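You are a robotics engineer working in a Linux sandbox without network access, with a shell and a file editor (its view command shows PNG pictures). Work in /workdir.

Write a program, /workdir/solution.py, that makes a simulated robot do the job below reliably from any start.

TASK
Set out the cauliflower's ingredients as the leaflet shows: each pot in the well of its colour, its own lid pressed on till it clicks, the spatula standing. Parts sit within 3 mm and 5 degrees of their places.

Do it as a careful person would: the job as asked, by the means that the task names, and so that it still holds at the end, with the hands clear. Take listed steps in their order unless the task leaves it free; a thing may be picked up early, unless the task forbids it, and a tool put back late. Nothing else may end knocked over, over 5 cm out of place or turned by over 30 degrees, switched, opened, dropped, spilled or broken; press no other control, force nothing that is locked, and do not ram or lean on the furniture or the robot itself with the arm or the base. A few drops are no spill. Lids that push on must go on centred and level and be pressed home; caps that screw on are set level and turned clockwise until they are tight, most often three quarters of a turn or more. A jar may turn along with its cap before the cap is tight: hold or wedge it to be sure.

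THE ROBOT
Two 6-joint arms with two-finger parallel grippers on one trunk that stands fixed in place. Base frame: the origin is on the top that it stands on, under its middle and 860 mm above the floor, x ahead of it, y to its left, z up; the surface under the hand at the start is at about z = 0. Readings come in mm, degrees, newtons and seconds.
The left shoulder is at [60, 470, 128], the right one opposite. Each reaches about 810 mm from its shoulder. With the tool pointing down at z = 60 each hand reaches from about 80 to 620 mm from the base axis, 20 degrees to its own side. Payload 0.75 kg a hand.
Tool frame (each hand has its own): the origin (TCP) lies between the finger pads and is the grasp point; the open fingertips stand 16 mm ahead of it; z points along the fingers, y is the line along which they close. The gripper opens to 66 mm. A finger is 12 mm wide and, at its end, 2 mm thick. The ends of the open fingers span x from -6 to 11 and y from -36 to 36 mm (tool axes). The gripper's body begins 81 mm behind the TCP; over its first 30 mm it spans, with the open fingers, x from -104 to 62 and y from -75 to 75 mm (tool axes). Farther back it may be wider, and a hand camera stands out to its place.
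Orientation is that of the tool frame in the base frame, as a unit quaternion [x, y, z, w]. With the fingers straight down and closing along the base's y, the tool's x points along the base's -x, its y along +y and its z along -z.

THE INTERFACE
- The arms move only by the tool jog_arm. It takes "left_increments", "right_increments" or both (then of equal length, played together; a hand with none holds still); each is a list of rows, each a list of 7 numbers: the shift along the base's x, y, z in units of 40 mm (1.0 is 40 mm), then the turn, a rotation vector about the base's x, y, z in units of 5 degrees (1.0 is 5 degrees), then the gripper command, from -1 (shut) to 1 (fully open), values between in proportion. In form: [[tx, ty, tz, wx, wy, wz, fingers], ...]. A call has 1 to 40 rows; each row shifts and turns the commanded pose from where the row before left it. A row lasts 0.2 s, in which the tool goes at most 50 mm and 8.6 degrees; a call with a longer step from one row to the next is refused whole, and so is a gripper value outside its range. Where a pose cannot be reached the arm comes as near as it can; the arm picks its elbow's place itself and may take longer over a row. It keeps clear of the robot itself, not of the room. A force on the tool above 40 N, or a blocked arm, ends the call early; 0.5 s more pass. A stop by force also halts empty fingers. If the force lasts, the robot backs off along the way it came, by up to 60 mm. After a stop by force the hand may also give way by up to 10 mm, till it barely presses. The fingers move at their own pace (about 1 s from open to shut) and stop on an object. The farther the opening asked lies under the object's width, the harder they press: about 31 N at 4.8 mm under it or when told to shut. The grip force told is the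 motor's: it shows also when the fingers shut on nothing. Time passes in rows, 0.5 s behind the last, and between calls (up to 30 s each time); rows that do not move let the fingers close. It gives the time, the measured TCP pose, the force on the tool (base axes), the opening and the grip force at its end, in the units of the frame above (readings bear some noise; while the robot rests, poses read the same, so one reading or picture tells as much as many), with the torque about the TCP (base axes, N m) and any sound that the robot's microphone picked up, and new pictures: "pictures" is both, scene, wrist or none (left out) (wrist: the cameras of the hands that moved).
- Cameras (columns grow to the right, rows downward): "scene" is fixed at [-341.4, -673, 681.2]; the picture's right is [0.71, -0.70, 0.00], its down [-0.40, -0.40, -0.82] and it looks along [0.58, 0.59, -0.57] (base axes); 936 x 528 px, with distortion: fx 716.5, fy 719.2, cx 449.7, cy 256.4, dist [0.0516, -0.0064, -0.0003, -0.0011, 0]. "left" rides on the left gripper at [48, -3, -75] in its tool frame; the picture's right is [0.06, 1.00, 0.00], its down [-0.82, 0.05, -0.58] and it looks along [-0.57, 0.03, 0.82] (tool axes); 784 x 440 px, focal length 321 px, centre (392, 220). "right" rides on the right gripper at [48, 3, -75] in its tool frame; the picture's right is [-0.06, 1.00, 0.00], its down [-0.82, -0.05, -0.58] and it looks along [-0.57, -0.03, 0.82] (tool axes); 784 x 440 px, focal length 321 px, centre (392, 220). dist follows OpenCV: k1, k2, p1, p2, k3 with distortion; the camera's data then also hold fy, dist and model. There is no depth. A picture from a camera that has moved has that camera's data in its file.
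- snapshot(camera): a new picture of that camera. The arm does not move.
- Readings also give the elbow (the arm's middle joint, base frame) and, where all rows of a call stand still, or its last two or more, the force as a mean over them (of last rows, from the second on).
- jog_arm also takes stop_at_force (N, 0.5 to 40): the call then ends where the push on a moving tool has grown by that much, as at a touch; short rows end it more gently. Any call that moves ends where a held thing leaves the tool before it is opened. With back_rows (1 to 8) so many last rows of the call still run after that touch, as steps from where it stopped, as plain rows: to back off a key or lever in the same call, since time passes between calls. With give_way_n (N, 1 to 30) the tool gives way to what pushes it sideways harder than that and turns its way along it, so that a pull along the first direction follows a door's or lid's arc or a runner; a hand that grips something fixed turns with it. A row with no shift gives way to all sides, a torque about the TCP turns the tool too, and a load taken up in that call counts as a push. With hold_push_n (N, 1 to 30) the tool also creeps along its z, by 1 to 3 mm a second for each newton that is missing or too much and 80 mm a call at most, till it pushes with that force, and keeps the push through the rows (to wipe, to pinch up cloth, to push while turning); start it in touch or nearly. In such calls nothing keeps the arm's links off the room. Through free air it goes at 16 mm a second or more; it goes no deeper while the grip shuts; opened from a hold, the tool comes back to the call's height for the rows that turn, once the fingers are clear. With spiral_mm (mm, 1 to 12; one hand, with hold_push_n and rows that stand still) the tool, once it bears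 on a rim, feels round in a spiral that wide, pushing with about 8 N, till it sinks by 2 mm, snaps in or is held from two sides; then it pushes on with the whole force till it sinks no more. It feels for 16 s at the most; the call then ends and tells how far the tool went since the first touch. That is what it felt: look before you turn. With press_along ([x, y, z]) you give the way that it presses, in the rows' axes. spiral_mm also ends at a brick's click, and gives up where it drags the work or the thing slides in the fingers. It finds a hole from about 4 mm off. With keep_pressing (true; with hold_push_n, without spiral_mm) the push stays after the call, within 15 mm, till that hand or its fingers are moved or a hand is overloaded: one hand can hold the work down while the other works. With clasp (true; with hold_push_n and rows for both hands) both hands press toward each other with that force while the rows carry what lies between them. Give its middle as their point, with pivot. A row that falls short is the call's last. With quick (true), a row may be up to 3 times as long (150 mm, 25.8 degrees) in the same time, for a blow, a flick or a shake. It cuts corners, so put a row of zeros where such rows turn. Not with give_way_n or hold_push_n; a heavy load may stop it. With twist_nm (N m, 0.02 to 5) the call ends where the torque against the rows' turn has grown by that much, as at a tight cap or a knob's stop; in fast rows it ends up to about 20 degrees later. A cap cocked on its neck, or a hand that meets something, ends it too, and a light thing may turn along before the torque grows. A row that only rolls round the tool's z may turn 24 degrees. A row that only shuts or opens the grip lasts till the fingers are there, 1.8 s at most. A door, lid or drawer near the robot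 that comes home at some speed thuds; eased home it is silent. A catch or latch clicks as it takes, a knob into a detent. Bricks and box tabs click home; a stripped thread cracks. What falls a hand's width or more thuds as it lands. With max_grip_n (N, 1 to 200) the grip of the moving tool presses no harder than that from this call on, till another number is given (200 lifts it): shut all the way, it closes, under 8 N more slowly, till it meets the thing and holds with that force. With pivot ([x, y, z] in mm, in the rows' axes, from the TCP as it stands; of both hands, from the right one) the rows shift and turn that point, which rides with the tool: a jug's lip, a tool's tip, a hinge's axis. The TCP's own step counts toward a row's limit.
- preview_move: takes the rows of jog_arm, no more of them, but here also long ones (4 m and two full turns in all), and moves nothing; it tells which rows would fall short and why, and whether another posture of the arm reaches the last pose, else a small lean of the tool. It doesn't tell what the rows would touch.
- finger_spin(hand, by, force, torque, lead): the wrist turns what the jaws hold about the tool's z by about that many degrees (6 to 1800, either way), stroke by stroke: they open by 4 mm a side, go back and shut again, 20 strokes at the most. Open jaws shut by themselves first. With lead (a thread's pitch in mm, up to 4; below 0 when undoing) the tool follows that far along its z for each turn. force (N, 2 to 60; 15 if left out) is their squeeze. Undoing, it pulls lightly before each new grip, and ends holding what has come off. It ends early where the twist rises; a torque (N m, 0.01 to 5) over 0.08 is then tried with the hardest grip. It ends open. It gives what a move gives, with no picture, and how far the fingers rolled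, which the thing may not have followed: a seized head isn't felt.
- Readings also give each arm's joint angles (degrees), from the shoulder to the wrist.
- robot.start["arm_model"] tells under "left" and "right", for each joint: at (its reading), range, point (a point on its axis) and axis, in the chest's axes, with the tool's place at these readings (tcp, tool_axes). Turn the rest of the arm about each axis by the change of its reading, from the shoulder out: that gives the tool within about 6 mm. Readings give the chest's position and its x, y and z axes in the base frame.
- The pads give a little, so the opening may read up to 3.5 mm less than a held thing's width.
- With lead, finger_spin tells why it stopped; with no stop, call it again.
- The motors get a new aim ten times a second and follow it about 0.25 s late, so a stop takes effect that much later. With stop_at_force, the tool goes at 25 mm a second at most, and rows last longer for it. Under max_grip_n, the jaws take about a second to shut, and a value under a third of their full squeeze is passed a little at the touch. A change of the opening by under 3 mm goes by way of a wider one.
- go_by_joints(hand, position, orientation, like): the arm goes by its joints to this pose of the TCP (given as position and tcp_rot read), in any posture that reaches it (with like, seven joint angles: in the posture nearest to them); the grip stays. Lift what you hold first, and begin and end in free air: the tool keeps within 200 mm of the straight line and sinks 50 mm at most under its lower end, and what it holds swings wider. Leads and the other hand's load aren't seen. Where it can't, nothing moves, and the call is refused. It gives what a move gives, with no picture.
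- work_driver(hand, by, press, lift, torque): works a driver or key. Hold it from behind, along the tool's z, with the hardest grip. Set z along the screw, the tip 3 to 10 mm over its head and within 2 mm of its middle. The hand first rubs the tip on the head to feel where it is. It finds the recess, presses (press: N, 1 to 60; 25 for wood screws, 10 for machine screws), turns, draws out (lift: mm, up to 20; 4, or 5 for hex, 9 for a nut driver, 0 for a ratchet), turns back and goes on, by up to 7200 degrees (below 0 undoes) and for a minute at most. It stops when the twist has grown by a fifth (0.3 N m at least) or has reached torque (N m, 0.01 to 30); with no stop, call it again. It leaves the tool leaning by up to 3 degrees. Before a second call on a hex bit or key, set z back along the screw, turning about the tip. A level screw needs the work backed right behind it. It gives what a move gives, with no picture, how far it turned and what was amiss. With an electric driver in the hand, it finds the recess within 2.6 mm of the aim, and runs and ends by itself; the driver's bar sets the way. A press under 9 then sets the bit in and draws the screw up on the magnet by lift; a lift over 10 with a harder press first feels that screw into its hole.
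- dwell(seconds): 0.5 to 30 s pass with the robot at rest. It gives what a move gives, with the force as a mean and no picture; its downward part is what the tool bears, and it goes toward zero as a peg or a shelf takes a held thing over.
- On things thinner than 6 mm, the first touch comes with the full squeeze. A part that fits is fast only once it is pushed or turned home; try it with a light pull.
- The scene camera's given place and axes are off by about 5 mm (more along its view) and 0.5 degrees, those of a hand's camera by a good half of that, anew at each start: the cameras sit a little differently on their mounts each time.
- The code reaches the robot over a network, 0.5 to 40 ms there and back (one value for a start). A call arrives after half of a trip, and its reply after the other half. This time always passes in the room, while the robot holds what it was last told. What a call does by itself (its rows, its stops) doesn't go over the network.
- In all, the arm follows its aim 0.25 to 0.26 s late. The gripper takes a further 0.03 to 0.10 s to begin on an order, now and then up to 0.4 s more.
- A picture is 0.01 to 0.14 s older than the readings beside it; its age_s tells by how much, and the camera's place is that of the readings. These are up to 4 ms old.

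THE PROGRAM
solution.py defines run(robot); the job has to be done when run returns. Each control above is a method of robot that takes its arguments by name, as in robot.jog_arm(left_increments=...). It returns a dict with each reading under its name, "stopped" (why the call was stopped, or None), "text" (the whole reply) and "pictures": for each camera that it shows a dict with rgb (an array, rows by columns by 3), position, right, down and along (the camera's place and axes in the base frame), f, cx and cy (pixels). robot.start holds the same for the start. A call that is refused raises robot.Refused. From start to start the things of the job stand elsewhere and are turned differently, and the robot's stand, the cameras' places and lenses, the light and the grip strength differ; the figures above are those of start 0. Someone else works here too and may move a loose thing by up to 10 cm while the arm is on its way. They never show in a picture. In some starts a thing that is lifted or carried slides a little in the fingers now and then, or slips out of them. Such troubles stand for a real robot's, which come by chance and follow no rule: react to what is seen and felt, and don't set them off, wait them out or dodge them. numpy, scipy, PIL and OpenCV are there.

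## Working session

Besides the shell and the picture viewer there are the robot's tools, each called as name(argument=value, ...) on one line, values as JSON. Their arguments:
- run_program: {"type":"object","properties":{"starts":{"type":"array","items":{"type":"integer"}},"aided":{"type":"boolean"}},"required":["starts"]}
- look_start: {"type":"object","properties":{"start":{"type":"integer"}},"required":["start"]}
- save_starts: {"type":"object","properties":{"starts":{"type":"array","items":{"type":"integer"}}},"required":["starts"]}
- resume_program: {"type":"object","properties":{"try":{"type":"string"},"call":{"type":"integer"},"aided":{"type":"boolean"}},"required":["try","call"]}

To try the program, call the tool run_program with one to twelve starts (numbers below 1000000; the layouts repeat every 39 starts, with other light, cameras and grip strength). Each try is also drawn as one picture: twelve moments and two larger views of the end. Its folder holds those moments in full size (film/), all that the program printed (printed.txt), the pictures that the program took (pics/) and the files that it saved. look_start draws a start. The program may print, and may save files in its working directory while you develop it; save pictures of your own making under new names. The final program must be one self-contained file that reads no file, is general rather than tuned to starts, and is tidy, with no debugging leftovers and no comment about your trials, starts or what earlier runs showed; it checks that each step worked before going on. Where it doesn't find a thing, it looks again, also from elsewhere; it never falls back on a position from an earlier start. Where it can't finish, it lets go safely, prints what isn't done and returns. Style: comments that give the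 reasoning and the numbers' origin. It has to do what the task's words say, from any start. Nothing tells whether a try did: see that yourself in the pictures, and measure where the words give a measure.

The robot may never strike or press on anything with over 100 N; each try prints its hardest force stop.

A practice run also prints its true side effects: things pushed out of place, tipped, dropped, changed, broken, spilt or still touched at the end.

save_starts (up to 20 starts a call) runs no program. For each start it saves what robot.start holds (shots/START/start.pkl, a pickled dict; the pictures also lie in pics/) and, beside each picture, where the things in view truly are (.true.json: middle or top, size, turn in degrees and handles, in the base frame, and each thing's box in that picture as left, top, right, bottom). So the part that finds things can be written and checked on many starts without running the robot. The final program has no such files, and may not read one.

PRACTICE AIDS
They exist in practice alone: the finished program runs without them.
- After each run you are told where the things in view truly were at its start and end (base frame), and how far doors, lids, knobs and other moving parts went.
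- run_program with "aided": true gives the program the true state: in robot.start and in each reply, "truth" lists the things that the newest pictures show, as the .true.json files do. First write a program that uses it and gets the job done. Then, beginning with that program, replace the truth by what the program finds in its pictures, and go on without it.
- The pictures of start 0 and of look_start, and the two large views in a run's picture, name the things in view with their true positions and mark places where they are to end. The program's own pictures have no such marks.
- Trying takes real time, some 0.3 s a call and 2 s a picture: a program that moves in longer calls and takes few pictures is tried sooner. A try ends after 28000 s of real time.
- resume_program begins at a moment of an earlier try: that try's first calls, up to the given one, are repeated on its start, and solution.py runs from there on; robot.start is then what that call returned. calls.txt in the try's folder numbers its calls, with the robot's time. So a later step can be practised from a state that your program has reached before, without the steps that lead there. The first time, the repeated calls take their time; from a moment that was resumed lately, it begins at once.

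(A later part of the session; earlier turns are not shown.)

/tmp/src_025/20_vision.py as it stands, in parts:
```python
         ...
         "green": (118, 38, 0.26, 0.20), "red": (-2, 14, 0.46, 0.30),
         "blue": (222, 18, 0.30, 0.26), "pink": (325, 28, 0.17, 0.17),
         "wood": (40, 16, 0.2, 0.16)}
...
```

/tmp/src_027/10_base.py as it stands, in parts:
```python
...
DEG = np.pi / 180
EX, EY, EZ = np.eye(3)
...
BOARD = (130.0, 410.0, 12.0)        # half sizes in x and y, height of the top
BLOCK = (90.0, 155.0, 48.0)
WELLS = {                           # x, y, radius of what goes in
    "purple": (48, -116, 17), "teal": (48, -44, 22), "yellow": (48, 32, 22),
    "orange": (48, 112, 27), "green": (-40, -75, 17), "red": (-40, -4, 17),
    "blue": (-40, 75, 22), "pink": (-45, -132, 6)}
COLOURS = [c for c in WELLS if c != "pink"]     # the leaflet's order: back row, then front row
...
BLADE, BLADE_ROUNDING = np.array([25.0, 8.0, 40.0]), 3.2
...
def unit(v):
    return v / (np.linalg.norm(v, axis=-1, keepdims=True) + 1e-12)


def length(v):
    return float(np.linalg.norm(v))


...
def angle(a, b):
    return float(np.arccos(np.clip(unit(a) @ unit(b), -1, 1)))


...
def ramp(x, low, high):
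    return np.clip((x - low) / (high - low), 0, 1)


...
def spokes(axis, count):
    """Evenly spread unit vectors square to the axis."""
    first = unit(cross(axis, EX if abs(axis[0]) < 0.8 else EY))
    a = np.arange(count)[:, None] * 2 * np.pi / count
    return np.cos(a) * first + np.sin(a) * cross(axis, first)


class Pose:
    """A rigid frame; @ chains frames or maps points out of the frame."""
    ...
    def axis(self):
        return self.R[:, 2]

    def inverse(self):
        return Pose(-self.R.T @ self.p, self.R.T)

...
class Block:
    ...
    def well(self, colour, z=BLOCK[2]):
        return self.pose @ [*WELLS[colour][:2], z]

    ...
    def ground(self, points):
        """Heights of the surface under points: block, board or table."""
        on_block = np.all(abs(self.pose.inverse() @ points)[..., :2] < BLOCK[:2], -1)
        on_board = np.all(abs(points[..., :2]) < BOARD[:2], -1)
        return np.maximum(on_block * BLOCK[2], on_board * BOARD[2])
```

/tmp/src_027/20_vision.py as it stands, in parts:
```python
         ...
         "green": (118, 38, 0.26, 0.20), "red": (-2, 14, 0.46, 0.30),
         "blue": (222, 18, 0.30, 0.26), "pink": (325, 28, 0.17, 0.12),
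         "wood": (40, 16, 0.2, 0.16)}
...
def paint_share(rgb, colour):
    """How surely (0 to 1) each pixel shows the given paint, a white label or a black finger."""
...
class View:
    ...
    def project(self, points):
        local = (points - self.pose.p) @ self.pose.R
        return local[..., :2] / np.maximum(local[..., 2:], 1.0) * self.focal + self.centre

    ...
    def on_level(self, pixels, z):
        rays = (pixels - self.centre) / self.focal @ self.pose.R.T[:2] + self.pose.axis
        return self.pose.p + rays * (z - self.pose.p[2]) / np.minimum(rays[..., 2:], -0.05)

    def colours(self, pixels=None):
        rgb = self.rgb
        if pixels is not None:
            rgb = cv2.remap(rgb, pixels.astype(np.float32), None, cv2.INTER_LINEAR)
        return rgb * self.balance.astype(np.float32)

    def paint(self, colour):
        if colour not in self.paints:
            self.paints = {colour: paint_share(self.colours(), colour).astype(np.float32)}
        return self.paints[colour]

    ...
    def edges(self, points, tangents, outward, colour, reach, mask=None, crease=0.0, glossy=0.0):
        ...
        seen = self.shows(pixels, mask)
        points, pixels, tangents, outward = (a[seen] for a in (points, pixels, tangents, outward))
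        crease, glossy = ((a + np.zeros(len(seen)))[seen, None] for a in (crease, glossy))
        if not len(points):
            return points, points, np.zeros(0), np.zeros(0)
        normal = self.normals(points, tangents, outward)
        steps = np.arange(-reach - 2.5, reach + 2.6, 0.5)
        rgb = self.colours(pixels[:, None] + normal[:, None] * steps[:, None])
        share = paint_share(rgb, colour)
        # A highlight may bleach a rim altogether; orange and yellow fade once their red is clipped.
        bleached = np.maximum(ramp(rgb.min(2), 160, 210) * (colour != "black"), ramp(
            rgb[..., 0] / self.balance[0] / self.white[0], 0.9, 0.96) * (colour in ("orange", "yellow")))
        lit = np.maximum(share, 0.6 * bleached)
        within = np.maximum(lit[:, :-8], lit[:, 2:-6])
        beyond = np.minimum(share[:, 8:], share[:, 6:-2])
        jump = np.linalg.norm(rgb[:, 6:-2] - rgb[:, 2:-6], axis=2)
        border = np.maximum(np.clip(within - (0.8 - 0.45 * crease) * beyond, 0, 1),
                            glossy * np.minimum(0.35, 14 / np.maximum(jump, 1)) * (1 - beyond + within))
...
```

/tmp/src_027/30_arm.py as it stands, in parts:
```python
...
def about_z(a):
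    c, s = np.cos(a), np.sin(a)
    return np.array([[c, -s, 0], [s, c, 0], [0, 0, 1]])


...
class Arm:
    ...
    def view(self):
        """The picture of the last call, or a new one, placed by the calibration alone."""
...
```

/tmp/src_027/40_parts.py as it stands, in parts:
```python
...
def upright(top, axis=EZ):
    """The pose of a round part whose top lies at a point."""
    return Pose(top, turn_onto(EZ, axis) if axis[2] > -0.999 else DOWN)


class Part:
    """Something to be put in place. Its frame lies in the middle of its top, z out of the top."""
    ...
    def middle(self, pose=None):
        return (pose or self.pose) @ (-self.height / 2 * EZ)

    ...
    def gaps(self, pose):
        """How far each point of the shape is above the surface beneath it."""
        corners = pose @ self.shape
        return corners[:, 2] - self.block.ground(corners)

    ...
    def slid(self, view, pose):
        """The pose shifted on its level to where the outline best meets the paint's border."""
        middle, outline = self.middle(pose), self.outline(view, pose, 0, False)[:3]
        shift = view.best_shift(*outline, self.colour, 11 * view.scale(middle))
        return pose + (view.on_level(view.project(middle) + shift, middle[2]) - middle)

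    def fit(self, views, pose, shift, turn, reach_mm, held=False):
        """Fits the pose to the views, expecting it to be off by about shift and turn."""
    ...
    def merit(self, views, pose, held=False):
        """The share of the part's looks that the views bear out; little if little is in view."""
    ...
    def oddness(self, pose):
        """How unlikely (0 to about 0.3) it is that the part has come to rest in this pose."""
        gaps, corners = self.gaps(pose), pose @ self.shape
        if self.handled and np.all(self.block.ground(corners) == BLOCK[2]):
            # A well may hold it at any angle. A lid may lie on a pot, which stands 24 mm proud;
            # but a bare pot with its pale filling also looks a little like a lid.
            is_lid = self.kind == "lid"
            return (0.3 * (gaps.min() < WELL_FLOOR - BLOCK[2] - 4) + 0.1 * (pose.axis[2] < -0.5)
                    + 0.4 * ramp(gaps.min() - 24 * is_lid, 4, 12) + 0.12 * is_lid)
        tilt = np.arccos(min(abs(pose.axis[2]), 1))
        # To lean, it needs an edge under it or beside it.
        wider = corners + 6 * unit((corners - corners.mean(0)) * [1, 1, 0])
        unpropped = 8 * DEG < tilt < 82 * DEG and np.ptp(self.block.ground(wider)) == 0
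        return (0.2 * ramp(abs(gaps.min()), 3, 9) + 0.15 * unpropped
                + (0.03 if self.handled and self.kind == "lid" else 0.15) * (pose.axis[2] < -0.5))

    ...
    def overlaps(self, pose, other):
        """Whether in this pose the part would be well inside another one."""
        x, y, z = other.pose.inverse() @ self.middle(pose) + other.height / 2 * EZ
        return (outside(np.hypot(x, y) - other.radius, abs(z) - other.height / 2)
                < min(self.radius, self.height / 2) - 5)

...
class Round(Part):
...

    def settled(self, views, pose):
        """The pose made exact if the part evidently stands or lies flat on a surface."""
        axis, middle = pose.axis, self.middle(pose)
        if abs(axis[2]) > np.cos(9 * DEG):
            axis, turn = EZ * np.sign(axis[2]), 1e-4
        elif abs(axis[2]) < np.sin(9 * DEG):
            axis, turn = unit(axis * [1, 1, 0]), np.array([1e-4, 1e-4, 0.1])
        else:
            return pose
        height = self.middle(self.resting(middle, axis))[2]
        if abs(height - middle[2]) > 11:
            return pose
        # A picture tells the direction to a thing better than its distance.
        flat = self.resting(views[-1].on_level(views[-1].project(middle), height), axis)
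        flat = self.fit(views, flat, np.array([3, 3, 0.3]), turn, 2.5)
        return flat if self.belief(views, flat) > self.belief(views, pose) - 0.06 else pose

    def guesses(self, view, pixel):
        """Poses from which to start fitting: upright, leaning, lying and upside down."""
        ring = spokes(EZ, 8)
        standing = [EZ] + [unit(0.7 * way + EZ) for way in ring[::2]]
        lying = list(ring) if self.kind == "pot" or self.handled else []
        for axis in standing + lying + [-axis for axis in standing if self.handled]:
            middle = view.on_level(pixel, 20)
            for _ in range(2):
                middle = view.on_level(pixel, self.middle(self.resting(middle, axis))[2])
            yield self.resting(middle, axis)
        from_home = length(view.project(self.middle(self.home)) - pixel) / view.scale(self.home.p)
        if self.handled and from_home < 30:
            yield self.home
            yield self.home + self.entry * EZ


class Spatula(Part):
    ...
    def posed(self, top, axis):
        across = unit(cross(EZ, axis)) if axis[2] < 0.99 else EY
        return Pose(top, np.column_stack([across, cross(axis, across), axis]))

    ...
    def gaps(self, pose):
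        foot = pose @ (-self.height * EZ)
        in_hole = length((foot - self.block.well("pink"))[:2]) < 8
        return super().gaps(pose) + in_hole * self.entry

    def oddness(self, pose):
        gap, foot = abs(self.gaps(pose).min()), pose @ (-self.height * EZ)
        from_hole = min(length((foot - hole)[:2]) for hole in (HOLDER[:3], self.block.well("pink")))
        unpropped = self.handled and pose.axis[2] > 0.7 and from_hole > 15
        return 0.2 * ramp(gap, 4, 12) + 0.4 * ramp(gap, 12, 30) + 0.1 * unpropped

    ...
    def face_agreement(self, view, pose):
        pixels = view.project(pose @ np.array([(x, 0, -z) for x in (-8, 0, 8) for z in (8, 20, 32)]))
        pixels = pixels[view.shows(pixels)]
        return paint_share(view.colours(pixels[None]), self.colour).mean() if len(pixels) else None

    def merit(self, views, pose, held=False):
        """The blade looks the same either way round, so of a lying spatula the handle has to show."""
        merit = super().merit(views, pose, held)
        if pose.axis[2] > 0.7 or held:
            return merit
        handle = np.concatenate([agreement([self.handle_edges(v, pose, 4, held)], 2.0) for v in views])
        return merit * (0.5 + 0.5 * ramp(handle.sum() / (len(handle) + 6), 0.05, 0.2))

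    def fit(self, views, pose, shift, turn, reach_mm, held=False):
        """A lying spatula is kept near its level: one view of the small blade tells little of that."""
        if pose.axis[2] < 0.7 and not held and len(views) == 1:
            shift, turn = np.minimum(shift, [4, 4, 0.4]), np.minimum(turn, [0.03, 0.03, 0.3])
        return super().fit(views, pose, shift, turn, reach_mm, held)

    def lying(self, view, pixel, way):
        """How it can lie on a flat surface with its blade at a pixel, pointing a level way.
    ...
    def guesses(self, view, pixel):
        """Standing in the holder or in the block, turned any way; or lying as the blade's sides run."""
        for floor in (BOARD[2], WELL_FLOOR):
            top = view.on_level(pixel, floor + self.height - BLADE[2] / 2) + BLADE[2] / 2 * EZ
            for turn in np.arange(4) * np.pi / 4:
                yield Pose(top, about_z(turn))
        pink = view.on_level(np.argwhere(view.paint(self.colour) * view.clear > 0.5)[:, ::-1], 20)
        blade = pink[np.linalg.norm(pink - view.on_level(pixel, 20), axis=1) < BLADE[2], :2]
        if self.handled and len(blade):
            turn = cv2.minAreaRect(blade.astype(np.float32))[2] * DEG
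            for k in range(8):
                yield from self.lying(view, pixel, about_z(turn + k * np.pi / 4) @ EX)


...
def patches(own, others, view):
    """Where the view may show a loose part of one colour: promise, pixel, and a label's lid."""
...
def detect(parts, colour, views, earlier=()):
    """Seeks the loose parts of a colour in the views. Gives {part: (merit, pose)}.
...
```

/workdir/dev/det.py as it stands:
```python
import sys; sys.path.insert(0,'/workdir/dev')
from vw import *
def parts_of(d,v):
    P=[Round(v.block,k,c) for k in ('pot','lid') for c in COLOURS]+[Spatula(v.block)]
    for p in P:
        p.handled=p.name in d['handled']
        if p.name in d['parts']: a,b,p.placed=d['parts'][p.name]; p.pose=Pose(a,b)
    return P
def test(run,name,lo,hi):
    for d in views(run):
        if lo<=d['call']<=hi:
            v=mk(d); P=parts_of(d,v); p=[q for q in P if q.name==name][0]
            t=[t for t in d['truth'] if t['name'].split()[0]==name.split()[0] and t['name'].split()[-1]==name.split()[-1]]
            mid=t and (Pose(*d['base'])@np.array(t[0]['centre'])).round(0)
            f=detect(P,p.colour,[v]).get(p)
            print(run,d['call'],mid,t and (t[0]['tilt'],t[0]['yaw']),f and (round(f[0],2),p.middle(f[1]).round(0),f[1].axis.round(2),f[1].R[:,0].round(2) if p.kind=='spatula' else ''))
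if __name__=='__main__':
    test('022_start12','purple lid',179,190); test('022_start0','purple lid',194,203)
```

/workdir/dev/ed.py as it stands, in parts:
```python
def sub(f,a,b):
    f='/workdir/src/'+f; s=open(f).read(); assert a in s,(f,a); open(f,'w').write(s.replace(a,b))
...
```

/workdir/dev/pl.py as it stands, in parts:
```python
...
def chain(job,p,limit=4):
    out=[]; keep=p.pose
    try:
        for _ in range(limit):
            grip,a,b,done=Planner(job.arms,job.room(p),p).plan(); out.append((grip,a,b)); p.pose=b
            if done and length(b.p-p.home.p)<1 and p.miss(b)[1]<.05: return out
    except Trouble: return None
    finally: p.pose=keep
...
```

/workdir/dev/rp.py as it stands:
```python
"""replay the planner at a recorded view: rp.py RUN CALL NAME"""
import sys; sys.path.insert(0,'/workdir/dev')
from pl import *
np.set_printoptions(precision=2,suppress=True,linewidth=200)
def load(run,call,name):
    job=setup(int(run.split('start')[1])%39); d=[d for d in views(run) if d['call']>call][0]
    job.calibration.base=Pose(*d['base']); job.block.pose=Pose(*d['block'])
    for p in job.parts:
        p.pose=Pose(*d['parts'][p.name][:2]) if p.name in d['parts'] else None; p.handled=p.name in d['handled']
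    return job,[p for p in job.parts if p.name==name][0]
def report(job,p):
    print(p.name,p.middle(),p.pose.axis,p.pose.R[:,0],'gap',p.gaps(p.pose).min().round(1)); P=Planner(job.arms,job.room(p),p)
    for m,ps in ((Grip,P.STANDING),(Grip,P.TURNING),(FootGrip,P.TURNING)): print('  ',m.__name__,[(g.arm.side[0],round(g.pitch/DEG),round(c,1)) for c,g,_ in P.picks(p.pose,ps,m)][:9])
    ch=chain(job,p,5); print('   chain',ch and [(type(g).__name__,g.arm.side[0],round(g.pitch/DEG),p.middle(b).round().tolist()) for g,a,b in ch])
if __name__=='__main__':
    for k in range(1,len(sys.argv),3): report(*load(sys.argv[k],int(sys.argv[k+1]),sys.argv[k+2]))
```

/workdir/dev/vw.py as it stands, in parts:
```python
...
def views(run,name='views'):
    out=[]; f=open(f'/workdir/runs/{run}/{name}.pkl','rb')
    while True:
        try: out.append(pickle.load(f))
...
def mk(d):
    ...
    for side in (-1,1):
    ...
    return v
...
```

View /workdir/pics/a.png

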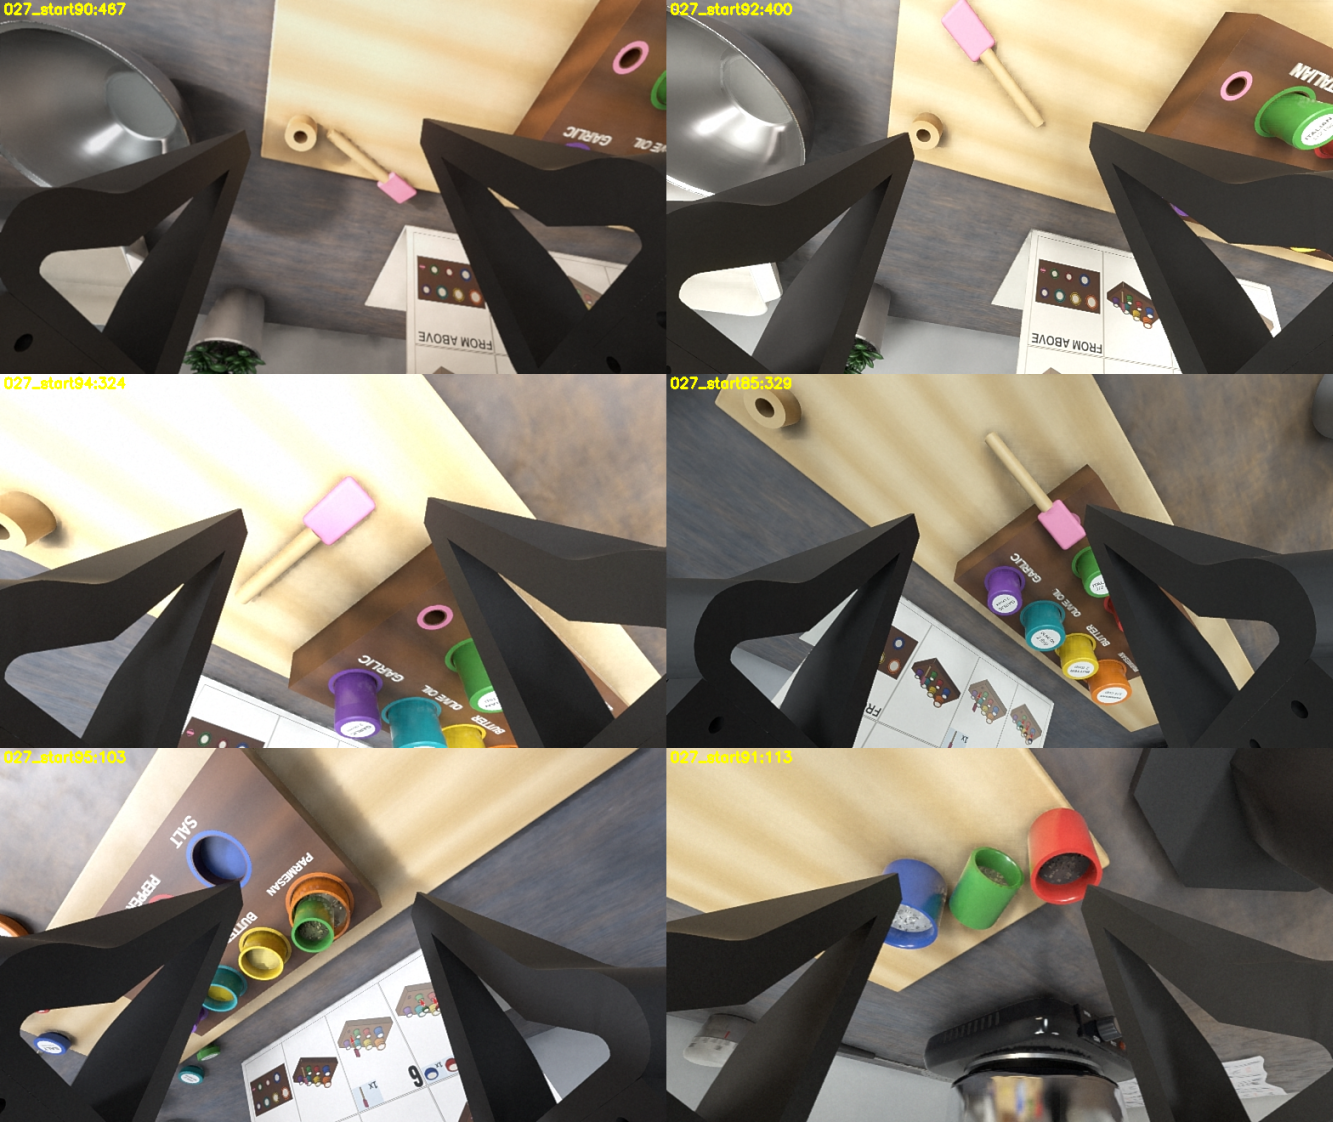

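```bash
cd /workdir && cat > /tmp/d.py <<'E'
import sys; sys.path.insert(0,'/workdir/dev')
from det import *
np.set_printoptions(precision=2,suppress=True,linewidth=200)
for run,c,px in (('027_start90',467,(466,220)),('027_start92',400,(355,32)),('027_start94',324,(398,160)),('027_start85',329,(463,175)),('026_start81',373,(395,160))):
    d=[d for d in views(run) if d['call']==c][-1]; v=mk(d); P=parts_of(d,v); p=P[-1]
    rgb=v.colours(np.array([[px]],float)); print(run,'raw',v.raw[px[1],px[0]],'white',v.white,'bal',v.balance,'hsv',cv2.cvtColor(rgb,cv2.COLOR_RGB2HSV)[0,0],'share',paint_share(rgb,'pink'))
    print('   patches',[(round(float(a),2),b.round()) for a,b,_ in patches([p],[q for q in P[:-1] if q.pose],v)])
    T=[]
    for g in p.guesses(v,np.array(px,float)):
        f=p.fit([v],p.slid(v,g),4,.25,4); T.append((round(float(Part.merit(p,[v],f)),2),round(float(p.merit([v],f)),2),round(float(p.oddness(f)),2),p.middle(f).round(),f.axis.round(2)))
    for t in sorted(T,key=lambda t:-t[1])[:2]: print('   ',*t)
E
python3 /tmp/d.py; grep -h "left the tool" runs/02[1-7]*/notes.txt | grep '>>' | sed 's/.*stopped in row \([0-9]*\).*/\1/' | sort -n | tr '\n' ' '
```

```text
027_start90 raw [242 170 193] white [241. 236. 223.] bal [0.87 1.03 1.13] hsv [289.12   0.19 216.2 ] share [[0.]]
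   patches [(0.32, array([473., 223.])), (0.41, array([741.,  67.]))]
    0.29 0.29 0.0 [ 111. -284.   18.] [0.51 0.86 0.01]
    0.22 0.22 0.11 [  88. -284.   78.] [-0.3   0.08  0.95]
027_start92 raw [255 214 236] white [255. 255. 255.] bal [0.93 1.   1.08] hsv [273.66   0.17 254.62] share [[0.]]
   patches [(0.36, array([670., 101.])), (0.44, array([356.,  38.]))]
    0.28 0.28 0.0 [  11. -315.   18.] [-0.52 -0.85 -0.  ]
    0.27 0.27 0.34 [ -28. -344.   89.] [0.07 0.04 1.  ]
027_start94 raw [254 233 255] white [255. 255. 255.] bal [0.96 1.01 1.03] hsv [259.63   0.1  262.04] share [[0.]]
   patches [(0.06, array([400., 357.])), (0.05, array([511., 286.])), (0.23, array([399., 161.]))]
    0.28 0.28 0.0 [  -7. -225.   19.] [-1.    0.1  -0.01]
    0.27 0.27 0.0 [  -7. -225.   18.] [-1.    0.09  0.  ]
027_start85 raw [229 158 193] white [229.   225.46 223.  ] bal [0.98 1.   1.02] hsv [324.11   0.3  225.68] share [[1.]]
   patches [(0.42, array([464., 177.]))]
    0.47 0.47 0.13 [ -43. -170.   70.] [-0.14 -0.03  0.99]
    0.36 0.32 0.6 [ -25. -169.   22.] [-0.04  1.    0.08]
026_start81 raw [231 175 187] white [232. 218. 199.] bal [0.9  0.99 1.13] hsv [294.78   0.18 209.26] share [[0.2]]
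   patches [(0.24, array([398., 162.]))]
    0.51 0.51 0.09 [  48. -255.   14.] [ 0.69 -0.72  0.06]
    0.48 0.48 0.0 [  47. -256.   18.] [ 0.71 -0.71 -0.  ]
1 7 8 8 8 10 10 10 11 11 11 12 13 13 13 15 15 16 16 17 21 36 
```

```bash
cd /workdir && grep -n "paint_share" src/*.py | cut -c1-140 && python3 - <<'E'
import sys; sys.path.insert(0,'dev')
from ed import *
sub('20_vision.py','"pink": (325, 28, 0.17, 0.12)','"pink": (325, 28, 0.17, 0.17)')
sub('20_vision.py','''    def paint(self, colour):
        if colour not in self.paints:
            self.paints = {colour: paint_share(self.colours(), colour).astype(np.float32)}
''','''    def share(self, rgb, colour):
        """As paint_share, but also for pink with its red clipped, which white balance turns lilac."""
        share = paint_share(rgb, colour)
        if colour != "pink":
            return share
        red, green, blue = np.moveaxis(rgb / self.balance / self.white, -1, 0)
        return np.maximum(share, ramp(red, 0.93, 0.98) * ramp(np.minimum(red, blue) - green, 0.03, 0.07))

    def paint(self, colour):
        if colour not in self.paints:
            self.paints = {colour: self.share(self.colours(), colour).astype(np.float32)}
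''')
sub('20_vision.py','''        share = paint_share(rgb, colour)
        # A highlight''','''        share = self.share(rgb, colour)
        # A highlight''')
sub('40_parts.py','return paint_share(view.colours(pixels[None]), self.colour).mean() if len(pixels) else None','return view.share(view.colours(pixels[None]), self.colour).mean() if len(pixels) else None')
sub('40_parts.py','''        if pose.axis[2] < 0.7 and not held and len(views) == 1:''','''        if abs(pose.axis[2]) < 0.2 and not held and len(views) == 1:''')
sub('40_parts.py','''    def settled(self, views, pose):
        """The pose made exact if the spatula''','''    def leaning(self, view, pixel, way):
        """The same with one end on the board and the other propped on the block, 36 mm higher."""
        for z, slope, upper_end in ((BLOCK[2] + 12, 0.4, 0), (BOARD[2] + 12, -0.4, self.height)):
            axis = unit(way + slope * EZ)
            pose = self.posed(view.on_level(pixel, z) + BLADE[2] / 2 * axis, axis)
            if self.block.ground(pose @ (-upper_end * EZ)) == BLOCK[2]:
                yield pose

    def settled(self, views, pose):
        """The pose made exact if the spatula''')
sub('40_parts.py','''            for k in range(8):
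                yield from self.lying(view, pixel, about_z(turn + k * np.pi / 4) @ EX)
''','''            for way in spokes(EZ, 8) @ about_z(turn).T:
                yield from self.lying(view, pixel, way)
                yield from self.leaning(view, pixel, way)
''')
sub('40_parts.py','''            # A well may hold it at any angle. A lid may lie on a pot, which stands 24 mm proud;
            # but a bare pot with its pale filling also looks a little like a lid.
            is_lid = self.kind == "lid"
''','''            # A well may hold it at any angle. It may lie on another pot, which stands 24 mm proud;
            # but a bare pot with its pale filling also looks a little like a lid.
            is_lid = self.kind == "lid"
            on_pot = is_lid or any(length((self.middle(pose) - self.block.well(c))[:2]) < WELLS[c][2]
                                   for c in COLOURS if c != self.colour)
''')
sub('40_parts.py','ramp(gaps.min() - 24 * is_lid, 4, 12)','ramp(gaps.min() - 24 * on_pot, 4, 12)')
sub('40_parts.py','''        from_home = length(view.project(self.middle(self.home))''','''        for raised in (11, 24):     # on another pot's filling, or on its rim
            middle = view.on_level(pixel, BLOCK[2] + raised + self.height / 2)
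            if self.handled and self.block.ground(middle) == BLOCK[2]:
                yield upright(middle + self.height / 2 * EZ)
        from_home = length(view.project(self.middle(self.home))''')
E
cat > dev/fd.py <<'E'
"""detect a fallen part in consecutive recorded views: fd.py RUN NAME FIRST LAST ..."""
import sys; sys.path.insert(0,'/workdir/dev')
from det import *
import time
np.set_printoptions(precision=2,suppress=True,linewidth=200)
def one(a):
    run,name,lo,hi=a; prev=[]; out=[]
    for d in views(run):
        if int(lo)<=d['call']<=int(hi):
            v=mk(d); P=parts_of(d,v); p=[q for q in P if q.name==name][0]; t0=time.process_time()
            t=[t for t in d['truth'] if t['name'].split()[0]==name.split()[0] and t['name'].split()[-1]==name.split()[-1]]
            prev=prev[-2:]+[v]; f=detect(P,p.colour,prev).get(p)
            out.append((run,d['call'],t and (Pose(*d['base'])@np.array(t[0]['centre'])).round(0),t and t[0]['tilt'],f and '%.2f %s %s'%(f[0],p.middle(f[1]).round(0),f[1].axis.round(2)),'%.0fs'%(time.process_time()-t0)))
    return out
if __name__=='__main__':
    from multiprocessing import Pool
    A=sys.argv[1:]
    with Pool(2) as pool:
        for R in pool.imap(one,[A[k:k+4] for k in range(0,len(A),4)]):
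            for r in R: print(*r)
E
S="pink spatula"; time python3 dev/fd.py 027_start90 "$S" 467 469 027_start92 "$S" 400 402 027_start94 "$S" 324 326 027_start85 "$S" 329 333 027_start95 "green pot" 103 107 026_start81 "$S" 373 375
```

```text
src/20_vision.py:26:def paint_share(rgb, colour):
src/20_vision.py:74:            self.paints = {colour: paint_share(self.colours(), colour).astype(np.float32)}
src/20_vision.py:155:        share = paint_share(rgb, colour)
src/40_parts.py:233:        painted = paint_share(rgb, self.colour).mean()
src/40_parts.py:235:            return min(1.0, 1.2 * paint_share(rgb, "white").mean()) if top_seen else painted
src/40_parts.py:352:        return paint_share(view.colours(pixels[None]), self.colour).mean() if len(pixels) else None
027_start90 467 [ 117. -279.   18.] 90 0.61 [ 111. -284.   18.] [ 0.51  0.86 -0.  ] 4s
027_start90 468 [ 117. -279.   18.] 90 0.66 [ 111. -284.   18.] [ 0.51  0.86 -0.  ] 5s
027_start90 469 [ 117. -279.   18.] 90 0.66 [ 111. -284.   18.] [ 0.51  0.86 -0.  ] 4s
027_start92 400 [  11. -319.   18.] 90 0.67 [  11. -315.   18.] [-0.53 -0.85  0.  ] 3s
027_start92 401 [  11. -319.   18.] 90 0.70 [  11. -315.   17.] [-0.53 -0.85  0.01] 5s
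027_start92 402 [  11. -319.   18.] 90 0.70 [  11. -315.   17.] [-0.53 -0.85  0.01] 6s
027_start94 324 [  -4. -225.   18.] 90 0.68 [  -7. -225.   18.] [-1.    0.09  0.  ] 4s
027_start94 325 [  -4. -225.   18.] 90 0.67 [  -7. -225.   18.] [-1.    0.09  0.  ] 12s
027_start94 326 [  -4. -225.   18.] 90 0.73 [  -7. -224.   17.] [-1.    0.07  0.04] 19s
027_start85 329 [ -42. -177.   42.] 67 0.44 [ -38. -179.   40.] [-0.07  0.85  0.52] 1s
027_start85 330 [ -42. -177.   42.] 67 0.44 [ -38. -179.   40.] [-0.07  0.85  0.52] 1s
027_start85 331 [ -42. -177.   42.] 67 0.67 [ -39. -180.   42.] [-0.06  0.89  0.46] 4s
027_start85 332 [ -42. -177.   42.] 67 0.74 [ -39. -179.   40.] [-0.05  0.9   0.43] 4s
027_start85 333 [ -42. -177.   42.] 67 0.74 [ -39. -179.   40.] [-0.05  0.9   0.43] 4s
027_start95 103 [ 51. 107.  79.] 0 0.42 [ 45. 110.  80.] [ 0.02 -0.01  1.  ] 1s
027_start95 104 [ 51. 107.  79.] 0 0.42 [ 46. 109.  78.] [0. 0. 1.] 2s
027_start95 105 [ 51. 107.  79.] 0 0.47 [-45. -72.  63.] [0.22 0.96 0.18] 5s
027_start95 106 [ 51. 107.  79.] 0 0.47 [-45. -72.  63.] [0.22 0.96 0.18] 4s
027_start95 107 [ 51. 107.  79.] 0 0.47 [-45. -72.  63.] [0.22 0.96 0.18] 4s
026_start81 373 [  46. -254.   18.] 90 0.67 [  47. -256.   18.] [ 0.71 -0.71  0.  ] 1s
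026_start81 374 [  46. -254.   18.] 90 0.67 [  47. -256.   18.] [ 0.71 -0.71  0.  ] 3s
026_start81 375 [  46. -254.   18.] 90 0.69 [  47. -256.   18.] [ 0.71 -0.71  0.  ] 6s
real	0m57.296s
user	1m43.521s
sys	0m0.679s
```

```bash
cd /workdir && python3 - <<'E'
import sys; sys.path.insert(0,'dev')
from ed import *
sub('40_parts.py','''        x, y, z = other.pose.inverse() @ self.middle(pose) + other.height / 2 * EZ
''','''        x, y, z = other.pose.inverse() @ self.middle(pose) + other.height / 2 * EZ
        z += 13 * (self.kind == other.kind == "pot")    # it may stand on the filling, under the rim
''')
E
python3 dev/fd.py 027_start95 "green pot" 103 107; cat > /tmp/c.py <<'E'
import sys; sys.path.insert(0,'/workdir/dev')
from rp import *
def one(a):
    run,call,name,mid,ax=a; job,p=load(run,call,name); ax=unit(np.array(ax,float)); p.pose=p.posed(np.array(mid)+ax*p.height/2,ax); p.handled=True
    ch=chain(job,p,5); return run,ch and [(type(g).__name__,g.arm.side[0],round(g.pitch/DEG),p.middle(b).round().tolist()) for g,a,b in ch]
from multiprocessing import Pool
S='pink spatula'
with Pool(2) as pool:
    for r in pool.imap(one,[('027_start90',467,S,(111,-284,18),(.51,.86,0)),('027_start92',400,S,(11,-315,18),(-.53,-.85,0)),('027_start85',329,S,(-39,-179,41),(-.05,.9,.43)),('027_start95',103,'green pot',(46,109,79),(0,0,1))]): print(*r)
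E
python3 /tmp/c.py; awk '/DROPPED pink/{f=1} f' runs/027_start91/notes.txt | grep -E 'TROUBLE|out of reach|plan |hover' | cut -c1-200 | head -30
```

```text
027_start95 103 [ 51. 107.  79.] 0 0.67 [ 45. 110.  80.] [ 0.02 -0.01  1.  ] 1s
027_start95 104 [ 51. 107.  79.] 0 0.67 [ 46. 109.  78.] [0. 0. 1.] 2s
027_start95 105 [ 51. 107.  79.] 0 0.64 [ 46. 109.  79.] [0.01 0.   1.  ] 3s
027_start95 106 [ 51. 107.  79.] 0 0.59 [ 46. 109.  79.] [0.   0.01 1.  ] 3s
027_start95 107 [ 51. 107.  79.] 0 0.53 [ 46. 109.  79.] [0.01 0.   1.  ] 3s
027_start90 [('Grip', 'r', 52, [50.0, -210.0, 74.0]), ('Grip', 'r', 0, [-45.0, -129.0, 94.0])]
027_start92 [('Grip', 'r', 52, [-40.0, -255.0, 74.0]), ('Grip', 'r', 0, [-45.0, -132.0, 94.0])]
027_start85 [('Grip', 'r', 34, [-40.0, -210.0, 74.0]), ('Grip', 'r', 0, [-45.0, -132.0, 94.0])]
027_start95 [('Grip', 'l', 0, [-40.0, -75.0, 52.0])]
[346 793s] TROUBLE test drop of pink spatula
[353 819s] plan pink spatula right -90.00 [ 10.86 -296.42 31.5 ] [-0. -0. -1.] [ -25. -341. 31.5] [ 0. 0. -1.] False
[354 832s] hover pink spatula 0.47 [ 0.11 0.06 -0.01] [-0.57 -0.82 0. ]
[366 871s] plan pink spatula right 52.00 [ -23.95 -326.49 26.47] [ 0.01 -0.62 -0.79] [ -40. -218.48 78.07] [ 0. 0.79 -0.62] False
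[367 878s] hover pink spatula 0.62 [ 0.32 0.19 -0. ] [-0.01 1. 0. ]
[377 903s] plan pink spatula right 0.00 [ -37.26 -207.74 129.05] [-0.01 -0.01 -1. ] [ -45. -129. 151.] [-0. -0. -1.] True
[378 910s] hover pink spatula 0.79 [-0.28 -0.46 0.66] [-0. -0. 1.]
[404 982s] plan green pot left -52.00 [-91.84 277.45 37.36] [ 0.34 -0.53 -0.78] [-63.68 216.32 41.18] [-0.56 -0.56 -0.62] False
[405 987s] hover green pot 0.66 [ 0.43 -1.28 -2.16] [-0.71 0.71 -0. ]
[406 989s] >> ["left hand out of reach, approached as far as the arm can: row 6 (row 6: the arm would meet the robot's body; short by 5.0 mm and 0"]
[406 989s] TROUBLE the left arm fell short: out of reach
[413 1000s] plan green pot left -52.00 [-91.8 277.34 37.12] [ 0.34 -0.53 -0.78] [-61.74 213.42 41.18] [-0.73 -0.3 -0.62] False
[414 1006s] hover green pot 0.67 [ 0.15 -0.85 -1.59] [-0.71 0.71 -0.01]
[415 1007s] >> ["left hand out of reach, approached as far as the arm can: row 5 (row 5: the arm would meet the robot's body; short by 4.0 mm and 0"]
[415 1007s] TROUBLE the left arm fell short: out of reach
[423 1022s] plan green pot left -52.00 [-91.76 277.48 37.04] [ 0.34 -0.53 -0.78] [-66.58 218.26 41.18] [-0.3 -0.73 -0.62] False
[424 1028s] hover green pot 0.65 [ 0.22 -1.08 -1.53] [-0.71 0.71 -0. ]
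[425 1030s] >> ["left hand out of reach, approached as far as the arm can: row 5 (row 5: the arm would meet the robot's body; short by 4.0 mm and 0"]
[425 1030s] TROUBLE the left arm fell short: out of reach
[433 1041s] plan green pot left -44.00 [-92.6 278.14 36.38] [ 0.42 -0.6 -0.68] [-61.59 210. 42.39] [-0.69 0. -0.72] False
[434 1046s] >> ["left hand out of reach, approached as far as the arm can: row 12 (row 12: the arm would meet the robot's body; short by 6.0 mm and"]
[434 1046s] TROUBLE the left arm fell short: out of reach
[442 1061s] plan green pot left -52.00 [-92. 277.52 37.16] [ 0.34 -0.53 -0.78] [-78.94 210. 41.18] [ 0.79 -0. -0.62] False
[443 1066s] hover green pot 0.67 [ 0.33 -1.11 -1.77] [-0.71 0.71 -0. ]
[444 1068s] >> ["left hand out of reach, approached as far as the arm can: row 5 (row 5: the arm would meet the robot's body; short by 4.0 mm and 0"]
[444 1068s] TROUBLE the left arm fell short: out of reach
[485 1119s] plan green pot left -90.00 [-88.59 271.88 37.1 ] [ 0. -0. -1.] [-85. 288. 38.] [ 0. 0. -1.] False
[486 1125s] hover green pot 0.47 [ 0.44 -0.18 -0.57] [-0.71 0.71 -0.01]
[507 1161s] plan green pot left 52.00 [-79.58 300.54 32.71] [ 0.01 -0.62 -0.79] [-57.01 214.85 45.9 ] [ 0.3 -0.73 -0.62] False
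[509 1173s] hover green pot 0.45 [-0.18 -0.21 -0.2 ] [-0.01 1. -0.01]
```

```bash
cd /workdir && md5sum solution.py dev/final_025.py && awk 'length>105' src/*.py | head; wc -l src/*.py; diff -r /tmp/src_025 src | head -300
```

```text
59e4f50cc206abc13413b1d11f37ff4d  solution.py
59e4f50cc206abc13413b1d11f37ff4d  dev/final_025.py
        note("calibrated", arm.side, len(views), arm.camera_shift, arm.balance, arm.figures[:8] / DEG)  #dbg
            note("locate", part.name, merit, len(views), pose and (part.middle(pose), pose.axis), part.paint_shown(view))  #dbg
            note("at grasp", about_z(-arm.bearing(hand.p)) @ miss, arm.pose.step_to(hand)[3:] / DEG)  #dbg
        note("gripped", arm.width, arm.reply[arm.side + "_gripper_force"], arm.pose.step_to(hand)[:3])  #dbg
        note("hold", merit, held.p, "moved", held.p - grip.held.p, angle(held.axis, grip.held.axis) / DEG, grip.arm.width)  #dbg
        note("  lower %g %gN" % (above, push), now @ (-grip.part.height * EZ) - goal @ (-grip.part.height * EZ), now.axis[:2] / DEG, np.array(arm.reply[arm.side + "_force"]))  #dbg
        note("check", part.name, len(views), merit, distance, turn / DEG, pose.p - part.home.p, pose.axis[:2] / DEG)  #dbg
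        note("plan", part.name, grip.arm.side, grip.pitch / DEG, grip.hand(start).p, grip.hand(start).axis, grip.hand(end).p, grip.hand(end).axis, into_well)  #dbg
   148 src/10_base.py
   302 src/20_vision.py
   364 src/30_arm.py
   502 src/40_parts.py
   348 src/50_plan.py
   611 src/60_job.py
     7 src/90_run.py
  2282 total
diff -r /tmp/src_025/10_base.py src/10_base.py
37c37
< BLADE, BLADE_ROUNDING = np.array([26.0, 8.0, 41.0]), 3.2
---
> BLADE, BLADE_ROUNDING = np.array([25.0, 8.0, 40.0]), 3.2
diff -r /tmp/src_025/20_vision.py src/20_vision.py
71a72,79
>     def share(self, rgb, colour):
>         """As paint_share, but also for pink with its red clipped, which white balance turns lilac."""
>         share = paint_share(rgb, colour)
>         if colour != "pink":
>             return share
>         red, green, blue = np.moveaxis(rgb / self.balance / self.white, -1, 0)
>         return np.maximum(share, ramp(red, 0.93, 0.98) * ramp(np.minimum(red, blue) - green, 0.03, 0.07))
> 
74c82
<             self.paints = {colour: paint_share(self.colours(), colour).astype(np.float32)}
---
>             self.paints = {colour: self.share(self.colours(), colour).astype(np.float32)}
155c163
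<         share = paint_share(rgb, colour)
---
>         share = self.share(rgb, colour)
diff -r /tmp/src_025/40_parts.py src/40_parts.py
91c91
<             # A well may hold it at any angle. A lid may lie on a pot, which stands 24 mm proud;
---
>             # A well may hold it at any angle. It may lie on another pot, which stands 24 mm proud;
93a94,95
>             on_pot = is_lid or any(length((self.middle(pose) - self.block.well(c))[:2]) < WELLS[c][2]
>                                    for c in COLOURS if c != self.colour)
95c97
<                     + 0.4 * ramp(gaps.min() - 24 * is_lid, 4, 12) + 0.12 * is_lid)
---
>                     + 0.4 * ramp(gaps.min() - 24 * on_pot, 4, 12) + 0.12 * is_lid)
116a119
>         z += 13 * (self.kind == other.kind == "pot")    # it may stand on the filling, under the rim
269a273,276
>         for raised in (11, 24):     # on another pot's filling, or on its rim
>             middle = view.on_level(pixel, BLOCK[2] + raised + self.height / 2)
>             if self.handled and self.block.ground(middle) == BLOCK[2]:
>                 yield upright(middle + self.height / 2 * EZ)
352c359
<         return paint_share(view.colours(pixels[None]), self.colour).mean() if len(pixels) else None
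---
>         return view.share(view.colours(pixels[None]), self.colour).mean() if len(pixels) else None
364c371
<         if pose.axis[2] < 0.7 and not held and len(views) == 1:
---
>         if abs(pose.axis[2]) < 0.2 and not held and len(views) == 1:
367a375,396
>     def lying(self, view, pixel, way):
>         """How it can lie on a flat surface with its blade at a pixel, pointing a level way.
> 
>         The blade is thinner than the handle, so it tips to either side till its edge touches.
>         Or it stands on that edge, which lifts that end of the handle.
>         """
>         ground = self.block.ground(view.on_level(pixel, 20) - 40 * way)
>         on_edge = (BLADE[0] / 2 - HANDLE_RADIUS) / (self.height - BLADE[2])
>         for roll, slope in ((11 * DEG, 0), (-11 * DEG, 0), (90 * DEG, on_edge)):
>             axis, lift = unit(way + slope * EZ), slope * (self.height - BLADE[2] / 2)
>             middle = view.on_level(pixel, ground + HANDLE_RADIUS + lift)
>             pose = self.posed(middle + BLADE[2] / 2 * axis, axis)
>             yield Pose(pose.p, pose.R @ about_z(roll))
> 
>     def leaning(self, view, pixel, way):
>         """The same with one end on the board and the other propped on the block, 36 mm higher."""
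>         for z, slope, upper_end in ((BLOCK[2] + 12, 0.4, 0), (BOARD[2] + 12, -0.4, self.height)):
>             axis = unit(way + slope * EZ)
>             pose = self.posed(view.on_level(pixel, z) + BLADE[2] / 2 * axis, axis)
>             if self.block.ground(pose @ (-upper_end * EZ)) == BLOCK[2]:
>                 yield pose
> 
369c398,405
<         return self.fit(views, pose, 2, 0.05, 2)
---
>         """The pose made exact if the spatula evidently lies on a flat surface."""
>         pose = self.fit(views, pose, 2, 0.05, 2)
>         if abs(pose.axis[2]) > 0.25:
>             return pose
>         pixel = views[-1].project(pose @ (-BLADE[2] / 2 * EZ))
>         flats = [self.fit(views, flat, np.array([3, 3, 0.05]), np.array([1e-4, 1e-4, 0.1]), 2.5)
>                  for flat in self.lying(views[-1], pixel, unit(pose.axis * [1, 1, 0]))]
>         return max([pose] + flats, key=lambda p: self.belief(views, p) - 0.08 * (p is pose))
372c408
<         """Standing in the holder or in the block, turned any way; or lying, flat or on edge."""
---
>         """Standing in the holder or in the block, turned any way; or lying as the blade's sides run."""
377,381c413,419
<         for axis in list(spokes(EZ, 12)) * self.handled:
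<             ground = self.block.ground(view.on_level(pixel, 20) - 40 * axis)
<             flat = self.posed(view.on_level(pixel, ground + HANDLE_RADIUS) + BLADE[2] / 2 * axis, axis)
<             yield flat
<             yield Pose(flat.p, flat.R @ about_z(np.pi / 2))
---
>         pink = view.on_level(np.argwhere(view.paint(self.colour) * view.clear > 0.5)[:, ::-1], 20)
>         blade = pink[np.linalg.norm(pink - view.on_level(pixel, 20), axis=1) < BLADE[2], :2]
>         if self.handled and len(blade):
>             turn = cv2.minAreaRect(blade.astype(np.float32))[2] * DEG
>             for way in spokes(EZ, 8) @ about_z(turn).T:
>                 yield from self.lying(view, pixel, way)
>                 yield from self.leaning(view, pixel, way)
diff -r /tmp/src_025/60_job.py src/60_job.py
307c307,310
<         """Takes hold of the part, which is known to within a few millimetres to have this pose."""
---
>         """Takes hold of the part, which is known to within a few millimetres to have this pose.
> 
>         The hand does not follow the roll of a part that has fallen; gives that roll.
>         """
316c319,320
<         pose = part.fit(part.sightings[-2:] + [view], pose, np.array([3, 3, 0.4 if flat else 3]),
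---
>         views, fallen = part.sightings[-2:] + [view], pose.axis[2] < 0.7
>         pose = part.fit(views, part.pose if fallen else pose, np.array([3, 3, 0.4 if flat else 3]),
319a324,325
>         elif fallen and part.kind == "spatula":
>             pose = part.settled(views, pose)
328c334
<         if planned.axis[2] < 0.7:       # the hand is not to follow the roll of a part that lies
---
>         if fallen:
348c354
<         held = arm.pose.inverse() @ pose
---
>         held = arm.pose.inverse() @ part.pose
352a359
>         return pose.inverse() @ part.pose
522c529
<         self.pick(grip, start)
---
>         end = end @ self.pick(grip, start)
```

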